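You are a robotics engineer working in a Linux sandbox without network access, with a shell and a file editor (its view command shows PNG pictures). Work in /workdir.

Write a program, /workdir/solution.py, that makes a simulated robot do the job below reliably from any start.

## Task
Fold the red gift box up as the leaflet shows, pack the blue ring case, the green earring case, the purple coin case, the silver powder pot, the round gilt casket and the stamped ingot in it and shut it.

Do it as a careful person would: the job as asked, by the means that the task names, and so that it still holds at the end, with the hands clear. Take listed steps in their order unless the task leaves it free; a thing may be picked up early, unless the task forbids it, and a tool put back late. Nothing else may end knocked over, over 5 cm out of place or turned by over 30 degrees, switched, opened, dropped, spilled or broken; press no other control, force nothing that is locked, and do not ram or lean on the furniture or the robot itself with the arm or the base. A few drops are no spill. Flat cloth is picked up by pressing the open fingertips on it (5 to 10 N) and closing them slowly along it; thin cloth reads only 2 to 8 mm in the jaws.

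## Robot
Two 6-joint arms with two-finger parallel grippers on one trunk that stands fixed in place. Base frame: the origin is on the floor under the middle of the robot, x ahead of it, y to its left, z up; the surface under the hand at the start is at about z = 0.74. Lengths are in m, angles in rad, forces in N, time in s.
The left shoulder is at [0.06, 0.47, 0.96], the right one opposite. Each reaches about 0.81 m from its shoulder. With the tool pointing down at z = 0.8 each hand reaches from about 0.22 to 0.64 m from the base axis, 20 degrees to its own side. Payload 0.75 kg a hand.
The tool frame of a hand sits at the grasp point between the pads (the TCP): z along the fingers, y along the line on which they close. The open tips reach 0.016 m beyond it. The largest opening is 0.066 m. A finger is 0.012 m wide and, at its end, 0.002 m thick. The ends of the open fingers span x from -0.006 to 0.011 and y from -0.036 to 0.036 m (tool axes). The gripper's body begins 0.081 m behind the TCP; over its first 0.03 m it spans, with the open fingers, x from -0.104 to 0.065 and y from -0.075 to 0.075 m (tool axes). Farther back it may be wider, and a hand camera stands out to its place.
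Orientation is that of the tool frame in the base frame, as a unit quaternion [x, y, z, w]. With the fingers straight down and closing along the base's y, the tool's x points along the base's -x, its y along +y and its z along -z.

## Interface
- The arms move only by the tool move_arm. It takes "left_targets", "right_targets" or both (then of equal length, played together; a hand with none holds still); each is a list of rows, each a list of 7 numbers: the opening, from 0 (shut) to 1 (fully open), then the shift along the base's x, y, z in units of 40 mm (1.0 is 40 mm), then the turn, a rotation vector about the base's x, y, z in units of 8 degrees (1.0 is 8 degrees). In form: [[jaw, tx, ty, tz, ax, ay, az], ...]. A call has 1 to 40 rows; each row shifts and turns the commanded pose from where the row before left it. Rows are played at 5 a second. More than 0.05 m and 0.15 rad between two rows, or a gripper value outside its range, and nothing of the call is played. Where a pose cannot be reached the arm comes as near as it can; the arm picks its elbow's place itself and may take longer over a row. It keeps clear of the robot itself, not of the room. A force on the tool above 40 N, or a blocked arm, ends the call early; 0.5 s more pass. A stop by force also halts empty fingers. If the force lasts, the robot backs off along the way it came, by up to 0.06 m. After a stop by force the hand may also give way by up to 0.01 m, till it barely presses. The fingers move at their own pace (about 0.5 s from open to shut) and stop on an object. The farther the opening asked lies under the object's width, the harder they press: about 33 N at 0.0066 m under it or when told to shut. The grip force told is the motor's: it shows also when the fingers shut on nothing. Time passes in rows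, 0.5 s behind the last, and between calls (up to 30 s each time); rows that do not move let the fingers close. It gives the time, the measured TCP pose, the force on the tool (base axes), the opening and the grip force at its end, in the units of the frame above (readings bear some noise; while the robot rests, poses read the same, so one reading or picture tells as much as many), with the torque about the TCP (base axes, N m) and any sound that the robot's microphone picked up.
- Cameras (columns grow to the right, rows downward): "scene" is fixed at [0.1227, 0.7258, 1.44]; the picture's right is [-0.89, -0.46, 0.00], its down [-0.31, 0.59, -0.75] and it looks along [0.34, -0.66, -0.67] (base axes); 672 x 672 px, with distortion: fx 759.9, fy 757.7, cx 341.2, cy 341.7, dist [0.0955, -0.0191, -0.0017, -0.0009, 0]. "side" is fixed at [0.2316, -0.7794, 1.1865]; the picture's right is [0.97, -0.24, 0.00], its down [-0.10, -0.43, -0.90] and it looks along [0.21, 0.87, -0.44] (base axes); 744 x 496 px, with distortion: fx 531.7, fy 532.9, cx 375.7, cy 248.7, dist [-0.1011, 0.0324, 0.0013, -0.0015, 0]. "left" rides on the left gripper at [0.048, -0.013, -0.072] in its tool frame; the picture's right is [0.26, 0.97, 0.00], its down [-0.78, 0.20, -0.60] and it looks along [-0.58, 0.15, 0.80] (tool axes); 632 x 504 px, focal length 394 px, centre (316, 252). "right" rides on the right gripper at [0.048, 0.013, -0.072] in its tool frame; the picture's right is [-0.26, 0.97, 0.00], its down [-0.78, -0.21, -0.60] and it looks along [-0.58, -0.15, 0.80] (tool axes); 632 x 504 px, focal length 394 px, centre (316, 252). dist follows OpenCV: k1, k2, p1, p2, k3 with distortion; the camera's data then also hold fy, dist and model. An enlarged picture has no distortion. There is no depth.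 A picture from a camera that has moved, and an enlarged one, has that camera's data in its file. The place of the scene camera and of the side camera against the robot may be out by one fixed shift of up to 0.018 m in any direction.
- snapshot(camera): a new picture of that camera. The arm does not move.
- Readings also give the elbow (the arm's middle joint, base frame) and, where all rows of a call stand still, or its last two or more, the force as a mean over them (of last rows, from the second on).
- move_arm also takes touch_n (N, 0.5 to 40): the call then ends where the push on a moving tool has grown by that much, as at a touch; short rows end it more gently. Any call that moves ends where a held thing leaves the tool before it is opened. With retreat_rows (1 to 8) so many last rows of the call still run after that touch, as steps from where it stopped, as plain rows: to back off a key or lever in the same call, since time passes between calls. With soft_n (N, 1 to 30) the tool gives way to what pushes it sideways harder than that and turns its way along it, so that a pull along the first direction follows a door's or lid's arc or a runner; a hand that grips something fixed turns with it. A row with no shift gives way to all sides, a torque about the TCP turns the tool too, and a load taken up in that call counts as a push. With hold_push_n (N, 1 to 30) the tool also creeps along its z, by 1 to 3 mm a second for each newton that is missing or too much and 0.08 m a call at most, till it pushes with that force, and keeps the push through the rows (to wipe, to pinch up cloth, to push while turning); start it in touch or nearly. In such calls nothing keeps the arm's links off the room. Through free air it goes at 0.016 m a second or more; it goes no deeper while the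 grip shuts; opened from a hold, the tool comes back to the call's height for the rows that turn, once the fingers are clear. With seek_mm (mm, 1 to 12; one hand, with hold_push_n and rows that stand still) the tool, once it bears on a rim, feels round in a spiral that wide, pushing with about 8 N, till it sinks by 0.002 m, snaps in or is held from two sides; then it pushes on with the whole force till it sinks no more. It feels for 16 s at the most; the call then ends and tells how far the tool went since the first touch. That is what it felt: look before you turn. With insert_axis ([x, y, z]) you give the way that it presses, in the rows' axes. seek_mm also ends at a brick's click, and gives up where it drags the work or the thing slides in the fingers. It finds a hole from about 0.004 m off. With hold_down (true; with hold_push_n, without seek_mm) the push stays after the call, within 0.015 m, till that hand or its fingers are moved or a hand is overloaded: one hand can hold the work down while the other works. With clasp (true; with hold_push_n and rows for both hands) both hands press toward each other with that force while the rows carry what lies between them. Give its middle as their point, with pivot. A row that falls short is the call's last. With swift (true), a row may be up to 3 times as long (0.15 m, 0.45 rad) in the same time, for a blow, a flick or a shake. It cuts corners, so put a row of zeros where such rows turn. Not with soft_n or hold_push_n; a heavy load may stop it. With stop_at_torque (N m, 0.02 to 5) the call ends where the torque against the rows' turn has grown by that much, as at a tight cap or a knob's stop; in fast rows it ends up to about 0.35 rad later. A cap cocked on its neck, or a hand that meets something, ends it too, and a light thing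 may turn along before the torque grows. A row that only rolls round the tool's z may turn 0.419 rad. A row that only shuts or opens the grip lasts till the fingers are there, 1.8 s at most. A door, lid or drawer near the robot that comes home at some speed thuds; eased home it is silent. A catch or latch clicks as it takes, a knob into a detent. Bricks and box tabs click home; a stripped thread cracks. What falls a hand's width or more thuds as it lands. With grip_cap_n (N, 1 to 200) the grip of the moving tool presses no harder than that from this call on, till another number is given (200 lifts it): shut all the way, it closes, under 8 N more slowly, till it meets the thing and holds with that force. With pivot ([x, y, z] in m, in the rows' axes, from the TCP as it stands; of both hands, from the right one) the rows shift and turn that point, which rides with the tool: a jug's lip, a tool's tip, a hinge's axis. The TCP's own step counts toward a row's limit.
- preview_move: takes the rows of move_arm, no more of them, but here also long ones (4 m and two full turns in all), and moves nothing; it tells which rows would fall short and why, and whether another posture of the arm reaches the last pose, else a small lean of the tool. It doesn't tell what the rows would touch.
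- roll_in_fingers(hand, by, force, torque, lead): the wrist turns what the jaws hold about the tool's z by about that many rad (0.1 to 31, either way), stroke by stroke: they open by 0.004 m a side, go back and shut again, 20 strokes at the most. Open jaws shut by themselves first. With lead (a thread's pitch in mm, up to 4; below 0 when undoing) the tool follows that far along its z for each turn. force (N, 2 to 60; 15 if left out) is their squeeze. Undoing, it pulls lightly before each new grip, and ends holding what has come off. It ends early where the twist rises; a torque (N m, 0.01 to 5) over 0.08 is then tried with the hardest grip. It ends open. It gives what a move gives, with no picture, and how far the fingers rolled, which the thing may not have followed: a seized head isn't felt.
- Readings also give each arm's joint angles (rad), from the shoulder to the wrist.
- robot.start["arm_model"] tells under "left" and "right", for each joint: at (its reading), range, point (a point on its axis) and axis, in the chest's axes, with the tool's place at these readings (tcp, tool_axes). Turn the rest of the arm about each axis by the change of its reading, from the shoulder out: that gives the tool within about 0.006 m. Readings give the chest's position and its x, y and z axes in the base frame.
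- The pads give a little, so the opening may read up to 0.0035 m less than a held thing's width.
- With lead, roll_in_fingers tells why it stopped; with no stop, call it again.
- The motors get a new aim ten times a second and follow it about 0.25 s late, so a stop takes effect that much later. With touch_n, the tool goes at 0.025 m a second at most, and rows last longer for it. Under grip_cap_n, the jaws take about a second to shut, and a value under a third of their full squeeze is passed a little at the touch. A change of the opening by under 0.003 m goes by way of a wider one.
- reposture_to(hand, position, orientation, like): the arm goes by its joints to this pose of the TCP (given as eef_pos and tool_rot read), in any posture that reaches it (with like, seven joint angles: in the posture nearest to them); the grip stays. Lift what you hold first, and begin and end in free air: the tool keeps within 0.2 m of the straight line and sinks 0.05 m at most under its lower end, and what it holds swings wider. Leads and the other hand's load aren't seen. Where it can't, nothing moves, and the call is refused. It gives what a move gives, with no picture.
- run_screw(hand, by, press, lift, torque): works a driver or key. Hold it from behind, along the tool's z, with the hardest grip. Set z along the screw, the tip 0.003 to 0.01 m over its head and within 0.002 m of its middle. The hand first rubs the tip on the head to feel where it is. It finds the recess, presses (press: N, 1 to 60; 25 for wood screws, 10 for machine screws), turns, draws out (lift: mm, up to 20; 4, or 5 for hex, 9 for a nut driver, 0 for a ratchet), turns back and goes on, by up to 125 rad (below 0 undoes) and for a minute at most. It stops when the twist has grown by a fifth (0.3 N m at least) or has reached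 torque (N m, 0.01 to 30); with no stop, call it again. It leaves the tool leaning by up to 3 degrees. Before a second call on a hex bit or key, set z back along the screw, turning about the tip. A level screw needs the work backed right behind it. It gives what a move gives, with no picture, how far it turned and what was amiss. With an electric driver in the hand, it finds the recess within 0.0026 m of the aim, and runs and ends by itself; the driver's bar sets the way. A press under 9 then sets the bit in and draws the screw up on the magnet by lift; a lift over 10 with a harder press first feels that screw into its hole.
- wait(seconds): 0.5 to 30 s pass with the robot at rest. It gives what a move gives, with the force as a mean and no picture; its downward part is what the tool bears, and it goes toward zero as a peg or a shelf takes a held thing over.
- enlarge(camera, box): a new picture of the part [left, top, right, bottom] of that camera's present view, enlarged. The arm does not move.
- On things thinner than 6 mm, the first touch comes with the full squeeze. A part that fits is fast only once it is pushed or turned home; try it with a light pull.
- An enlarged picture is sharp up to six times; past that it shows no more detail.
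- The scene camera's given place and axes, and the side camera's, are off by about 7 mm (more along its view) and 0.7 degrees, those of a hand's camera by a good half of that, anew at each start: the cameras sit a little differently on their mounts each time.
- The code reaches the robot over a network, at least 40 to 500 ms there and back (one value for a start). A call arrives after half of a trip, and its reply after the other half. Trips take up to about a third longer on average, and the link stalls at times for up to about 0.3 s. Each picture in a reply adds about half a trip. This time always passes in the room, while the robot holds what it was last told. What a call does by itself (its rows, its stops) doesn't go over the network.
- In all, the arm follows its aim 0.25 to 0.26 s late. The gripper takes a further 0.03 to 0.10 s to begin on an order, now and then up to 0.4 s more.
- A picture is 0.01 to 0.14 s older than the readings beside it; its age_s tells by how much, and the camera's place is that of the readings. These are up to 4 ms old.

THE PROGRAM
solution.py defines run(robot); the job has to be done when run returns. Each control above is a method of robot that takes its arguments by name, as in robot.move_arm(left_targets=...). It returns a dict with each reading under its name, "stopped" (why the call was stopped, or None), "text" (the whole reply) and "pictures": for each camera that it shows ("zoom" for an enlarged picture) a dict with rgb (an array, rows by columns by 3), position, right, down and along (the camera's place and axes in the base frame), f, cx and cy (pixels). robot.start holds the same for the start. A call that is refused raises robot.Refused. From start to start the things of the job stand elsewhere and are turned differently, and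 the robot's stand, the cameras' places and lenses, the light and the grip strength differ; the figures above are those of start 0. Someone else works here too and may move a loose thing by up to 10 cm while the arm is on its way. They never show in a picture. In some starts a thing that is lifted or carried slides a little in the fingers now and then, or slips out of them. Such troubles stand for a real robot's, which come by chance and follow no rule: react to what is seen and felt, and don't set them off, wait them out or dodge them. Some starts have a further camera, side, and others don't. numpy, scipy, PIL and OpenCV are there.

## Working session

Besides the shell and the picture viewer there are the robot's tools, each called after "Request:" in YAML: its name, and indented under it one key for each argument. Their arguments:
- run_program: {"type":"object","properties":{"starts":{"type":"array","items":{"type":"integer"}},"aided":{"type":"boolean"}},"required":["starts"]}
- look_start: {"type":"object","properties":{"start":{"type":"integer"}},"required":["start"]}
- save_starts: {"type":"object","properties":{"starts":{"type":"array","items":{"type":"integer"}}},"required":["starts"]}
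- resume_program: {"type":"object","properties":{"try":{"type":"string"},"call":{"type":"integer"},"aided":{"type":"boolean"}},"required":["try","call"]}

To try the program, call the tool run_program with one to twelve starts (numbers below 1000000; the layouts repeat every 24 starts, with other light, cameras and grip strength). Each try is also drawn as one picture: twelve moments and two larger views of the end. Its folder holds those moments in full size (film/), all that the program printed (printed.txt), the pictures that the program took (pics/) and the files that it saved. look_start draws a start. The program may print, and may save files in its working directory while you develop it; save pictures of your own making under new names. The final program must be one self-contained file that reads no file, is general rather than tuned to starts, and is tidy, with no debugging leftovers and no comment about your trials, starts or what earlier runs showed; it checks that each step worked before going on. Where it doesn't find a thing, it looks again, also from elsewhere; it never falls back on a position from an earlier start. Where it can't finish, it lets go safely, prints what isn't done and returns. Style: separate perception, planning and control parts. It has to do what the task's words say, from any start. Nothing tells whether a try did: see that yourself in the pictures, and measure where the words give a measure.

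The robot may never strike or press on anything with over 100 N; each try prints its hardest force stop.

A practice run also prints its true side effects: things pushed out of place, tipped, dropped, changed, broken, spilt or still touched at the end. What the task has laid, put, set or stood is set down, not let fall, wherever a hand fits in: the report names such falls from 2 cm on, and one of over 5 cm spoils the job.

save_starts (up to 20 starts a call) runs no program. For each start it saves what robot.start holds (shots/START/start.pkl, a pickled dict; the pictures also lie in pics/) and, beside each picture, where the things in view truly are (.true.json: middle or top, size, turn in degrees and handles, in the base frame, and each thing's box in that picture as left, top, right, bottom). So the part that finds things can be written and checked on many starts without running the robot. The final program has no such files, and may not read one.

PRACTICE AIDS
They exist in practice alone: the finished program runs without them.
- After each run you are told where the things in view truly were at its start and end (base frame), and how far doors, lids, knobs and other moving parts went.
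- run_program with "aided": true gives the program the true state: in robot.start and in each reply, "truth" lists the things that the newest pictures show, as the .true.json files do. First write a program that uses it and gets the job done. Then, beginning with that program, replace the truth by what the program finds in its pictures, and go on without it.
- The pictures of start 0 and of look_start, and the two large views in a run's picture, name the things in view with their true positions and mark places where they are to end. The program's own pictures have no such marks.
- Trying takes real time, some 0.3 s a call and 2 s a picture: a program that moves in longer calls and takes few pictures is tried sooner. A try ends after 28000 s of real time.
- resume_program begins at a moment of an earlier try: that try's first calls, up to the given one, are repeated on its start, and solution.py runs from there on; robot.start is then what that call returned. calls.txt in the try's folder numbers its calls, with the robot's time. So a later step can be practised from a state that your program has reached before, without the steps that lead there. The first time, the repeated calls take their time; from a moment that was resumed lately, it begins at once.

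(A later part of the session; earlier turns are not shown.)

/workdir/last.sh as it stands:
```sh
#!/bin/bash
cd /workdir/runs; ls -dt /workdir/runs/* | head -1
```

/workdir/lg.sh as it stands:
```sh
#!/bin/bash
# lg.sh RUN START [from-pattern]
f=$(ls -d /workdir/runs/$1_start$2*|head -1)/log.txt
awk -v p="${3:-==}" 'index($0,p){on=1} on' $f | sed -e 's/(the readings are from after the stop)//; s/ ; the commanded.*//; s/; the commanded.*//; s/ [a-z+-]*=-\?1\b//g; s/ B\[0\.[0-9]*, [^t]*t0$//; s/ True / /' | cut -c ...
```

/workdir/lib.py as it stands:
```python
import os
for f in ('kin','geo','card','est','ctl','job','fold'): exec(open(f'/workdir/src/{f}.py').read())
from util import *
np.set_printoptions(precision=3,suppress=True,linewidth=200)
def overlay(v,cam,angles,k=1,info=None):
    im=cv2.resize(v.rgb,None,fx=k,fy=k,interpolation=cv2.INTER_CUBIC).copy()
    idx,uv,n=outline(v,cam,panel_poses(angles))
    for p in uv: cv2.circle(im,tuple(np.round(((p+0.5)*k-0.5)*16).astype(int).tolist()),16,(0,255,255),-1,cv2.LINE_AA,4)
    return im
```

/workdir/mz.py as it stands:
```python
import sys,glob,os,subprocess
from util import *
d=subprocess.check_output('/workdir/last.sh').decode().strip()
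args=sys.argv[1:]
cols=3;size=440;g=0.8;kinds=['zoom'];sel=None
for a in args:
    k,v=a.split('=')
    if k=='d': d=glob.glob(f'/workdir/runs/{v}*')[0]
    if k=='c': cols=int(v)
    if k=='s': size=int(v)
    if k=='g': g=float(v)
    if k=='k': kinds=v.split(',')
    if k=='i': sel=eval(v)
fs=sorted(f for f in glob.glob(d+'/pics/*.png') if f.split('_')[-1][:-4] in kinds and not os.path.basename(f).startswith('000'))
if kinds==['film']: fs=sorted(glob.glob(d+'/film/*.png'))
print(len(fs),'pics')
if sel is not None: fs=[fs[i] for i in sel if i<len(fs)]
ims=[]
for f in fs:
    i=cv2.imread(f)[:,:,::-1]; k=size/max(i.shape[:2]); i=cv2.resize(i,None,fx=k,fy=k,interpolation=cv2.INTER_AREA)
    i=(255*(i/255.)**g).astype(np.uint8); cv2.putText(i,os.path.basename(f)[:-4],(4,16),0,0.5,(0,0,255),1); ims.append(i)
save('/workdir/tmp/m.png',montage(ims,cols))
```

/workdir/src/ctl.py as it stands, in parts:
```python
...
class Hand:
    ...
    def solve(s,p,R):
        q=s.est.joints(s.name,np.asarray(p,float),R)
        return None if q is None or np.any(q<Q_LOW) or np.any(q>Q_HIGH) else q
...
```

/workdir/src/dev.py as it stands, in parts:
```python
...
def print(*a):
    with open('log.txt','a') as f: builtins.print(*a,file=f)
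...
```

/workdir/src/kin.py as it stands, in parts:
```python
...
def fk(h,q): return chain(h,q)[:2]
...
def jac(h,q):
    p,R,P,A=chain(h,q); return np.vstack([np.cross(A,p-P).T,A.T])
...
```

```bash
cd /workdir; ./lg.sh 015 15 | head -48 | cut -c1-130; ./lg.sh 015 10 'checkpoint sides' | cut -c1-150; tail -3 runs/015_start10/calls.txt | cut -c1-200; python3 mz.py d=015_start10 k=zoom c=3 s=420
```

```text
== drag [ 0.4484 -0.054   0.1275] [ 0.415  -0.0544  0.    ]
#16 land r e[-0.5 -2.5 -0.4] r[-0.1 0.4 -0.4] F[-11 -8 14] o0.1 g18 | 
#16 land l e[-0.7 2.4 -0.8] r[0.0 0.5 -0.1] F[-3 5 14] o0.0 g16 | 
#17 hold r e[-0.1 0.0 0.1] r[-0.1 0.4 -0.4] F[8 5 8] o0.1 g18 | 
#17 hold l e[-0.1 0.0 0.2] r[0.0 0.3 -0.1] F[6 -6 5] o0.0 g16 | 
#18 drag r e[5.9 -5.5 0.2] r[-0.1 -0.1 -1.0] F[14 5 5] o0.1 g18 | 
#18 drag l e[-1.4 -1.2 0.3] r[-0.1 -0.2 -0.4] F[8 -6 6] o0.0 g16 | 
   felt [ 0.42   -0.0574  0.0321]
#20 look l (45, 48, 1.7) B[0.4247 -0.0583 3.8]  | 
#21 look r (72, 83, 4.3) B[0.4263 -0.0575 4.1]  | 
== side- right lean 14
#24 look r (179, 198, 0.5) B[0.4265 -0.0574 4.1]  | 
#26 land r e[0.9 -0.5 2.4] r[-0.1 0.1 -0.4] F[-2 -6 25] o62.3 g1 | 
#27 shut r e[-10.2 0.5 -1.0] r[-1.0 1.1 0.1] F[-1 -2 1] o44.7 g1 | 
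   TEXT stopped in row 5 (right hand): the force on the tool passed its limit at 40 N
#29 look r (152, 181, 0.2) B[0.4250 -0.0568 3.7]  | 
   guess 0
#31 land r e[-1.9 -0.9 0.1] r[-0.2 0.2 -0.1] F[-1 -2 14] o62.1 g0 | 
#32 shut r e[-2.5 0.0 0.1] r[-0.5 0.4 -0.0] F[-10 -10 26] o57.1 g11 | 
#33 turn->56,47 r e[-1.5 -9.6 -17.5] r[-2.3 -0.1 -0.1] F[-10 -7 6] o0.4 g0 |
#35 look r (89, 133, 4.8) B[0.4138 -0.0624 2.9] side-=22 |
   guess 26
#37 land r e[-1.6 -1.1 0.3] r[-0.2 0.5 -0.4] F[-5 -6 20] o63.9 g0 |
#38 shut r e[-0.8 -0.1 -0.2] r[-0.1 0.2 -0.3] F[-9 -11 27] o57.5 g11 |
#39 turn->73,45 r e[2.9 -1.2 -5.7] r[-0.5 -0.5 -0.4] F[-4 -1 14] o28.3 g0 | side-=20
#41 look r (154, 189, 2.4) B[0.4177 -0.0609 2.5] side-=21 | side-=20
   guess 36
#43 land r e[-0.4 -1.6 0.2] r[-0.0 0.2 -0.4] F[-4 -5 21] o64.6 g0 | side-=20
#44 shut r e[0.6 -0.6 0.1] r[-0.1 0.2 -0.2] F[-7 -9 25] o54.3 g12 | side-=21
#45 turn->72,46 r e[-1.2 0.8 -1.7] r[0.2 -0.4 0.7] F[-8 -5 21] o39.8 g11 | side-=73
#47 look r (128, 178, 0.3) B[0.4189 -0.0593 2.6] side-=35 | side-=34
   guess 36
#49 land r e[0.3 -2.2 0.3] r[-0.0 0.3 -0.4] F[-3 -3 20] o59.1 g0 | side-=34
#50 shut r e[5.8 -0.8 -0.1] r[0.2 -0.5 0.0] F[1 -1 20] o36.1 g6 | side-=54
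#51 turn->84,41 r e[1.2 -6.2 -15.0] r[-0.9 -0.7 -0.1] F[-6 -4 9] o2.7 g12 | side-=133
#53 look r (97, 132, 5.7) B[0.4220 -0.0626 2.0] side-=69 | side-=69
   guess 42
#55 land r e[-0.1 -1.9 0.3] r[-0.1 0.3 -0.2] F[-2 -5 20] o64.9 g0 | side-=68
#56 wrap a43->146,25 r e[-6.1 1.1 1.1] r[-0.7 0.5 0.3] F[-7 -6 4] o23.4 g2 | side-=136 fear-=-4 bear-=-4
   TEXT stopped in row 16 (right hand): the held thing left the tool
   TEXT stopped in row 1 (right hand): the held thing left the tool
#58 look r False (45, 93, 0.7) B[0.4220 -0.0626 2.0] side-=68 | side-=116
   guess 68
== side+ right lean 34
#62 look r (138, 161, 17.0) B[0.4446 -0.0591 4.8] side-=68 | 
## checkpoint sides call 85 t 190.9
#87 land l e[-0.9 -1.3 0.1] r[-0.2 -0.3 -0.4] F[-10 9 14] o0.0 g26 | side+=77 side-=76
#88 hold l e[0.1 -0.0 -0.1] r[-0.0 -0.2 -0.2] F[-5 5 19] o0.0 g25 | side+=77 side-=76
== fear- right lean 8
#90 look r (98, 110, 0.8) B[0.4128 -0.0929 -5.7] side+=77 side-=77 | side-=76
#91 ear90 r e[2.4 -0.4 1.5] r[0.1 -0.5 -0.2] F[-4 -6 2] o49.0 g0 | side-=73
#92 pinch23 r e[1.8 -1.2 -1.1] r[0.1 -0.3 0.1] F[-4 -7 3] o25.7 g0 | side-=88
#96 look r (161, 202, 0.1) B[0.4131 -0.0932 -5.6] side+=77 side-=77 fear-=83 | side-=76
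== fear+ right lean 8
#98 look r (99, 130, 0.9) B[0.4133 -0.0934 -5.6] side+=76 side-=77 fear-=83 | side+=77
#99 ear90 r e[0.4 1.4 1.9] r[-0.0 -0.3 -0.0] F[-10 -7 2] o49.4 g0 | side+=71
#100 pinch23 r e[2.7 0.4 1.6] r[-0.0 -0.4 -0.0] F[-7 -7 2] o25.4 g1 | side+=85
#104 look r (79, 120, 0.1) B[0.4136 -0.0932 -5.6] side+=76 fear+=84 side-=77 fear-=83 | side+=77
#108 land r e[-2.1 -2.3 -0.7] r[-1.1 0.0 -0.1] F[-3 -4 17] o0.1 g26 |
#109 hold r e[-0.2 -0.1 0.2] r[-0.9 -0.3 -0.3] F[8 7 7] o0.1 g26 |
== bear- left lean 8
#111 look l False (36, 80, 0.1) B[0.4136 -0.0932 -5.6] side+=76 fear+=84 side-=77 fear-=83 | side-=76
#112 ear90 l e[2.1 0.7 1.2] r[-0.0 -0.4 0.2] F[-7 11 3] o45.1 g0 | side-=75
#113 pinch21 l e[0.2 -0.1 0.9] r[-0.0 -0.3 -0.0] F[-6 9 3] o21.0 g0 | side-=90
#117 look l (92, 167, 1.1) B[0.4136 -0.0949 -5.7] side+=76 fear+=84 side-=76 fear-=75 bear-=83 | side-=76
115 252.7 s move_arm
116 253.8 s move_arm
117 254.1 s snapshot
3 pics
```

View /workdir/tmp/m.png

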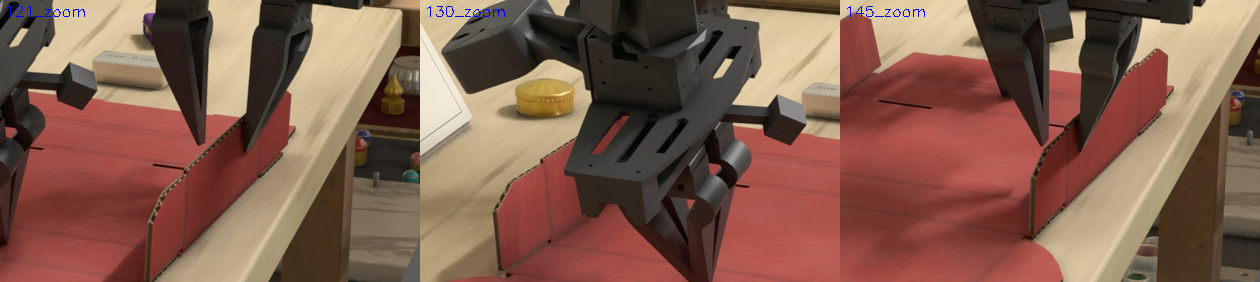

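```bash
cd /workdir && cat > tq.py <<'EOF'
from lib import *
import sys,glob
FR=np.array([0,1.36,1.14,0,0,0])
for d in sys.argv[1:]:
    for f in sorted(glob.glob(f'runs/{d}*/data.jsonl')):
        print(f); D=[json.loads(l) for l in open(f)]
        for i,r in enumerate(D):
            if r['tag']=='shut':
                out=[]
                for r in D[i-1:i+1]:
                    q=np.array(r['q']); J=jac(r['h'],q); p,R=fk(r['h'],q)
                    W=np.r_[r['F'],r['T']]+np.linalg.solve(J@J.T+1e-4*np.eye(6),J)@(FR*np.array(r['sense']))
                    y=R[:,1]; ax=np.cross(y,[0,0,1.]); 
                    out.append(f"{r['tag']} F{W[:3].round(0)} Tax {np.array(r['T'])@ax:.2f} y.x {y[0]:.1f} lever {1000*(np.array(r['T'])@ax)/max(W[2],1)*np.sign(y[0]):.0f}")
                print(D[i]['t'],' | '.join(out),D[i+1]['tag'])
EOF
python3 tq.py 014 015; for s in 9 10; do ./lg.sh 015 $s | grep -E "turn|shut|== " | cut -c1-110; done
```

```text
runs/014_start10/data.jsonl
40.5 land F[ -7. -10.  17.] Tax -0.60 y.x -1.0 lever 36 | shut F[-1. -0. 26.] Tax -0.57 y.x -1.0 lever 22 turn->62,51
55.0 land F[-4. -2. 14.] Tax -0.52 y.x -1.0 lever 39 | shut F[-0.  1. 19.] Tax -0.79 y.x -1.0 lever 41 turn->86,47
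140.3 land F[-6. -3. 12.] Tax -0.47 y.x -1.0 lever 40 | shut F[-2. -2. 15.] Tax 0.21 y.x -1.0 lever -14 turn->62,51
155.1 land F[ 2. -0. 11.] Tax 0.68 y.x -1.0 lever -60 | shut F[-3. -1. 17.] Tax 0.53 y.x -1.0 lever -31 turn->81,49
runs/014_start17/data.jsonl
35.7 land F[-0. -0. 15.] Tax -0.63 y.x -1.0 lever 42 | shut F[ 0.  0. 21.] Tax -0.80 y.x -1.0 lever 39 turn->66,53
49.2 land F[-2. -3. 13.] Tax -0.50 y.x -1.0 lever 40 | shut F[ 1.  3. 20.] Tax -0.48 y.x -1.0 lever 24 turn->88,45
129.1 land F[ 8.  5. 11.] Tax -0.46 y.x -1.0 lever 41 | shut F[-0. -2. 12.] Tax 0.20 y.x -1.0 lever -17 turn->66,53
143.2 land F[ 2.  2. 13.] Tax 0.83 y.x -1.0 lever -64 | shut F[-2. -2. 18.] Tax 0.64 y.x -1.0 lever -36 turn->72,52
runs/014_start9/data.jsonl
41.4 land F[-4. -4. 13.] Tax -0.61 y.x -1.0 lever 47 | shut F[-3. -2. 23.] Tax -0.81 y.x -1.0 lever 34 turn->66,51
57.6 land F[ 1. -0. 10.] Tax -0.34 y.x -1.0 lever 35 | shut F[-1. -0. 21.] Tax -0.69 y.x -1.0 lever 32 turn->93,44
runs/015_start10/data.jsonl
54.0 land F[-5. -6. 16.] Tax -0.37 y.x -1.0 lever 23 | shut F[ 1.  1. 20.] Tax -0.64 y.x -1.0 lever 32 turn->56,47
66.5 land F[-4. -5. 17.] Tax -0.43 y.x -1.0 lever 25 | shut F[ 1. -0. 22.] Tax -0.46 y.x -1.0 lever 21 turn->75,45
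127.9 land F[-1. -2. 15.] Tax -0.27 y.x -1.0 lever 18 | shut F[-13. -10.  15.] Tax -0.14 y.x -1.0 lever 10 turn->56,47
140.8 land F[-1. -1. 14.] Tax 0.53 y.x -1.0 lever -37 | shut F[-4. -5. 20.] Tax 0.79 y.x -1.0 lever -40 turn->62,48
153.3 land F[ 2.  1. 12.] Tax 0.65 y.x -1.0 lever -53 | shut F[-21. -13.  20.] Tax 0.22 y.x -1.0 lever -11 turn->79,43
runs/015_start15/data.jsonl
50.3 land F[-1. -4. 21.] Tax 1.01 y.x -1.0 lever -47 | shut F[ 4.  4. -3.] Tax 0.01 y.x -1.0 lever -10 free
57.9 land F[ 0. -0. 11.] Tax -0.11 y.x -1.0 lever 10 | shut F[-5. -5. 22.] Tax -1.42 y.x -1.0 lever 64 turn->56,47
69.7 land F[-4. -6. 17.] Tax -0.39 y.x -1.0 lever 23 | shut F[-4. -5. 23.] Tax -0.86 y.x -1.0 lever 37 turn->73,45
81.6 land F[-3. -5. 18.] Tax -0.38 y.x -1.0 lever 21 | shut F[-2. -3. 22.] Tax -0.81 y.x -1.0 lever 37 turn->72,46
93.0 land F[-3. -3. 16.] Tax -0.33 y.x -1.0 lever 20 | shut F[ 6.  5. 17.] Tax -0.26 y.x -1.0 lever 16 turn->84,41
runs/015_start9/data.jsonl
54.8 land F[-2. -5. 17.] Tax -0.33 y.x -1.0 lever 20 | shut F[-1.  1. 25.] Tax -0.52 y.x -1.0 lever 20 turn->56,47
67.8 land F[-0. -1. 12.] Tax -0.27 y.x -1.0 lever 22 | shut F[ 0.  1. 18.] Tax -0.58 y.x -1.0 lever 32 turn->73,45
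80.9 land F[-4. -5. 15.] Tax -0.50 y.x -1.0 lever 32 | shut F[ 2.  2. 19.] Tax -0.53 y.x -1.0 lever 29 turn->84,41
== drag [ 0.4195 -0.0443  0.1095] [ 0.415  -0.0446  0.    ]
== side- right lean 12
#27 shut r e[-0.6 -0.3 -0.2] r[-0.2 0.2 -0.1] F[-6 -6 29] o54.3 g13 | 
#28 turn->56,47 r e[-1.7 -0.4 -1.0] r[0.0 -5.3 0.8] F[9 6 3] o41.3 g10 | side-=49
#33 shut r e[0.1 -0.9 -0.4] r[-0.5 -0.1 0.4] F[-5 -6 22] o54.1 g10 | side-=21
#34 turn->73,45 r e[0.3 -0.8 -2.0] r[0.7 -0.8 0.5] F[-5 -3 18] o39.3 g12 | side-=74
#39 shut r e[2.8 -0.4 -0.0] r[-0.1 -0.2 0.1] F[-3 -5 22] o43.1 g5 | side-=41
#40 turn->84,41 r e[0.2 -7.6 -13.6] r[-0.1 0.1 0.3] F[-9 -7 8] o3.5 g11 | side-=134
== drag [ 0.4299 -0.1042 -0.1433] [ 0.415  -0.1048  0.    ]
== side- right lean 4
#27 shut r e[0.6 -0.2 -0.1] r[-0.2 -0.0 0.2] F[-3 -6 23] o52.8 g9 | 
#28 turn->56,47 r e[-1.0 1.2 -0.5] r[0.1 -0.3 0.4] F[-3 -2 20] o43.5 g10 | side-=55
#33 shut r e[1.7 -0.2 0.0] r[-0.4 0.2 -0.5] F[-3 -7 26] o52.2 g10 | side-=24
#34 turn->75,45 r e[-1.5 1.1 -2.0] r[-0.1 -0.1 0.9] F[-3 -3 22] o38.4 g10 | side-=77
== side+ right lean 14
#58 shut r e[5.1 -1.5 -1.2] r[0.1 -1.3 0.8] F[4 -0 12] o45.6 g10 | 
#59 turn->56,47 r e[-6.5 -3.3 -16.0] r[-0.7 1.4 -0.3] F[-3 -3 19] o15.6 g0 | side+=7 side-=76
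#64 shut r e[0.7 -0.3 0.4] r[-0.1 -0.1 -0.1] F[10 4 17] o60.7 g10 | side+=8
#65 turn->62,48 r e[5.1 -0.8 -1.6] r[0.5 -0.4 -0.7] F[4 3 22] o43.0 g9 | side+=60 side-=76
#70 shut r e[-0.7 0.4 0.2] r[-0.1 0.1 0.3] F[-6 -5 17] o54.0 g10 | side+=30
#71 turn->79,43 r e[-3.2 0.5 -4.5] r[0.6 0.9 -0.8] F[-1 -2 25] o32.1 g0 | side+=98 side-=76
== fear- right lean 8
== fear+ right lean 8
== bear- left lean 8
```

```bash
cd /workdir; ls; wc -l src/*.py
```

```text
cal1.py
cal2.py
cal3.py
cal4.py
cal5.py
ch.py
e1.py
e10.py
e2.py
e3.py
e4.py
e5.py
e6.py
e7.py
e8.py
e9.py
exlib.py
fitarm.py
fitfr.py
fitk.py
fitk2.py
kin.py
last.sh
lay.py
lg.sh
lib.py
mk.sh
mz.py
pics
runs
shots
solution.py
src
start0
t1.py
tmp
tq.py
util.py
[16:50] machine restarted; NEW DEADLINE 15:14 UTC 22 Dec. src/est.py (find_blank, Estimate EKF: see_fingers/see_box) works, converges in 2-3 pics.
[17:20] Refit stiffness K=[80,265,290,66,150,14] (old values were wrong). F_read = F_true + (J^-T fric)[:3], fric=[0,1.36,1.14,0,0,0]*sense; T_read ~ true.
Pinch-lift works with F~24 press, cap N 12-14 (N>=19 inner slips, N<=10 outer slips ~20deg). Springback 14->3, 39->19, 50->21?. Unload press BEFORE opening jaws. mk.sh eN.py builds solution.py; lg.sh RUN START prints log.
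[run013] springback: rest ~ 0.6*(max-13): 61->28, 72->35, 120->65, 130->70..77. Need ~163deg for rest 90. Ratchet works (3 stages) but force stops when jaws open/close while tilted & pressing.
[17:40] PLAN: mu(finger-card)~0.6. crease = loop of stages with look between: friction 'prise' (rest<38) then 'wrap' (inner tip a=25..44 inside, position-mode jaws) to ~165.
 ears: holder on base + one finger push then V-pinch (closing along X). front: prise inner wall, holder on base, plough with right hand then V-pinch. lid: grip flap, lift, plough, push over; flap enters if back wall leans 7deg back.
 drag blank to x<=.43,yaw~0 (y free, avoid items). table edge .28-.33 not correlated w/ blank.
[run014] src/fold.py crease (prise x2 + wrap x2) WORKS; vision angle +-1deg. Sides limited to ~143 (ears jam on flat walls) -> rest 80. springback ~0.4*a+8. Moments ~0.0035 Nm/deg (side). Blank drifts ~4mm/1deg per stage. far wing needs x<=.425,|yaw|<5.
  161 src/card.py
   71 src/ctl.py
   75 src/ctl_old.py
   50 src/dev.py
   86 src/est.py
  163 src/fold.py
   15 src/geo.py
   20 src/job.py
   24 src/kin.py
  665 total
```

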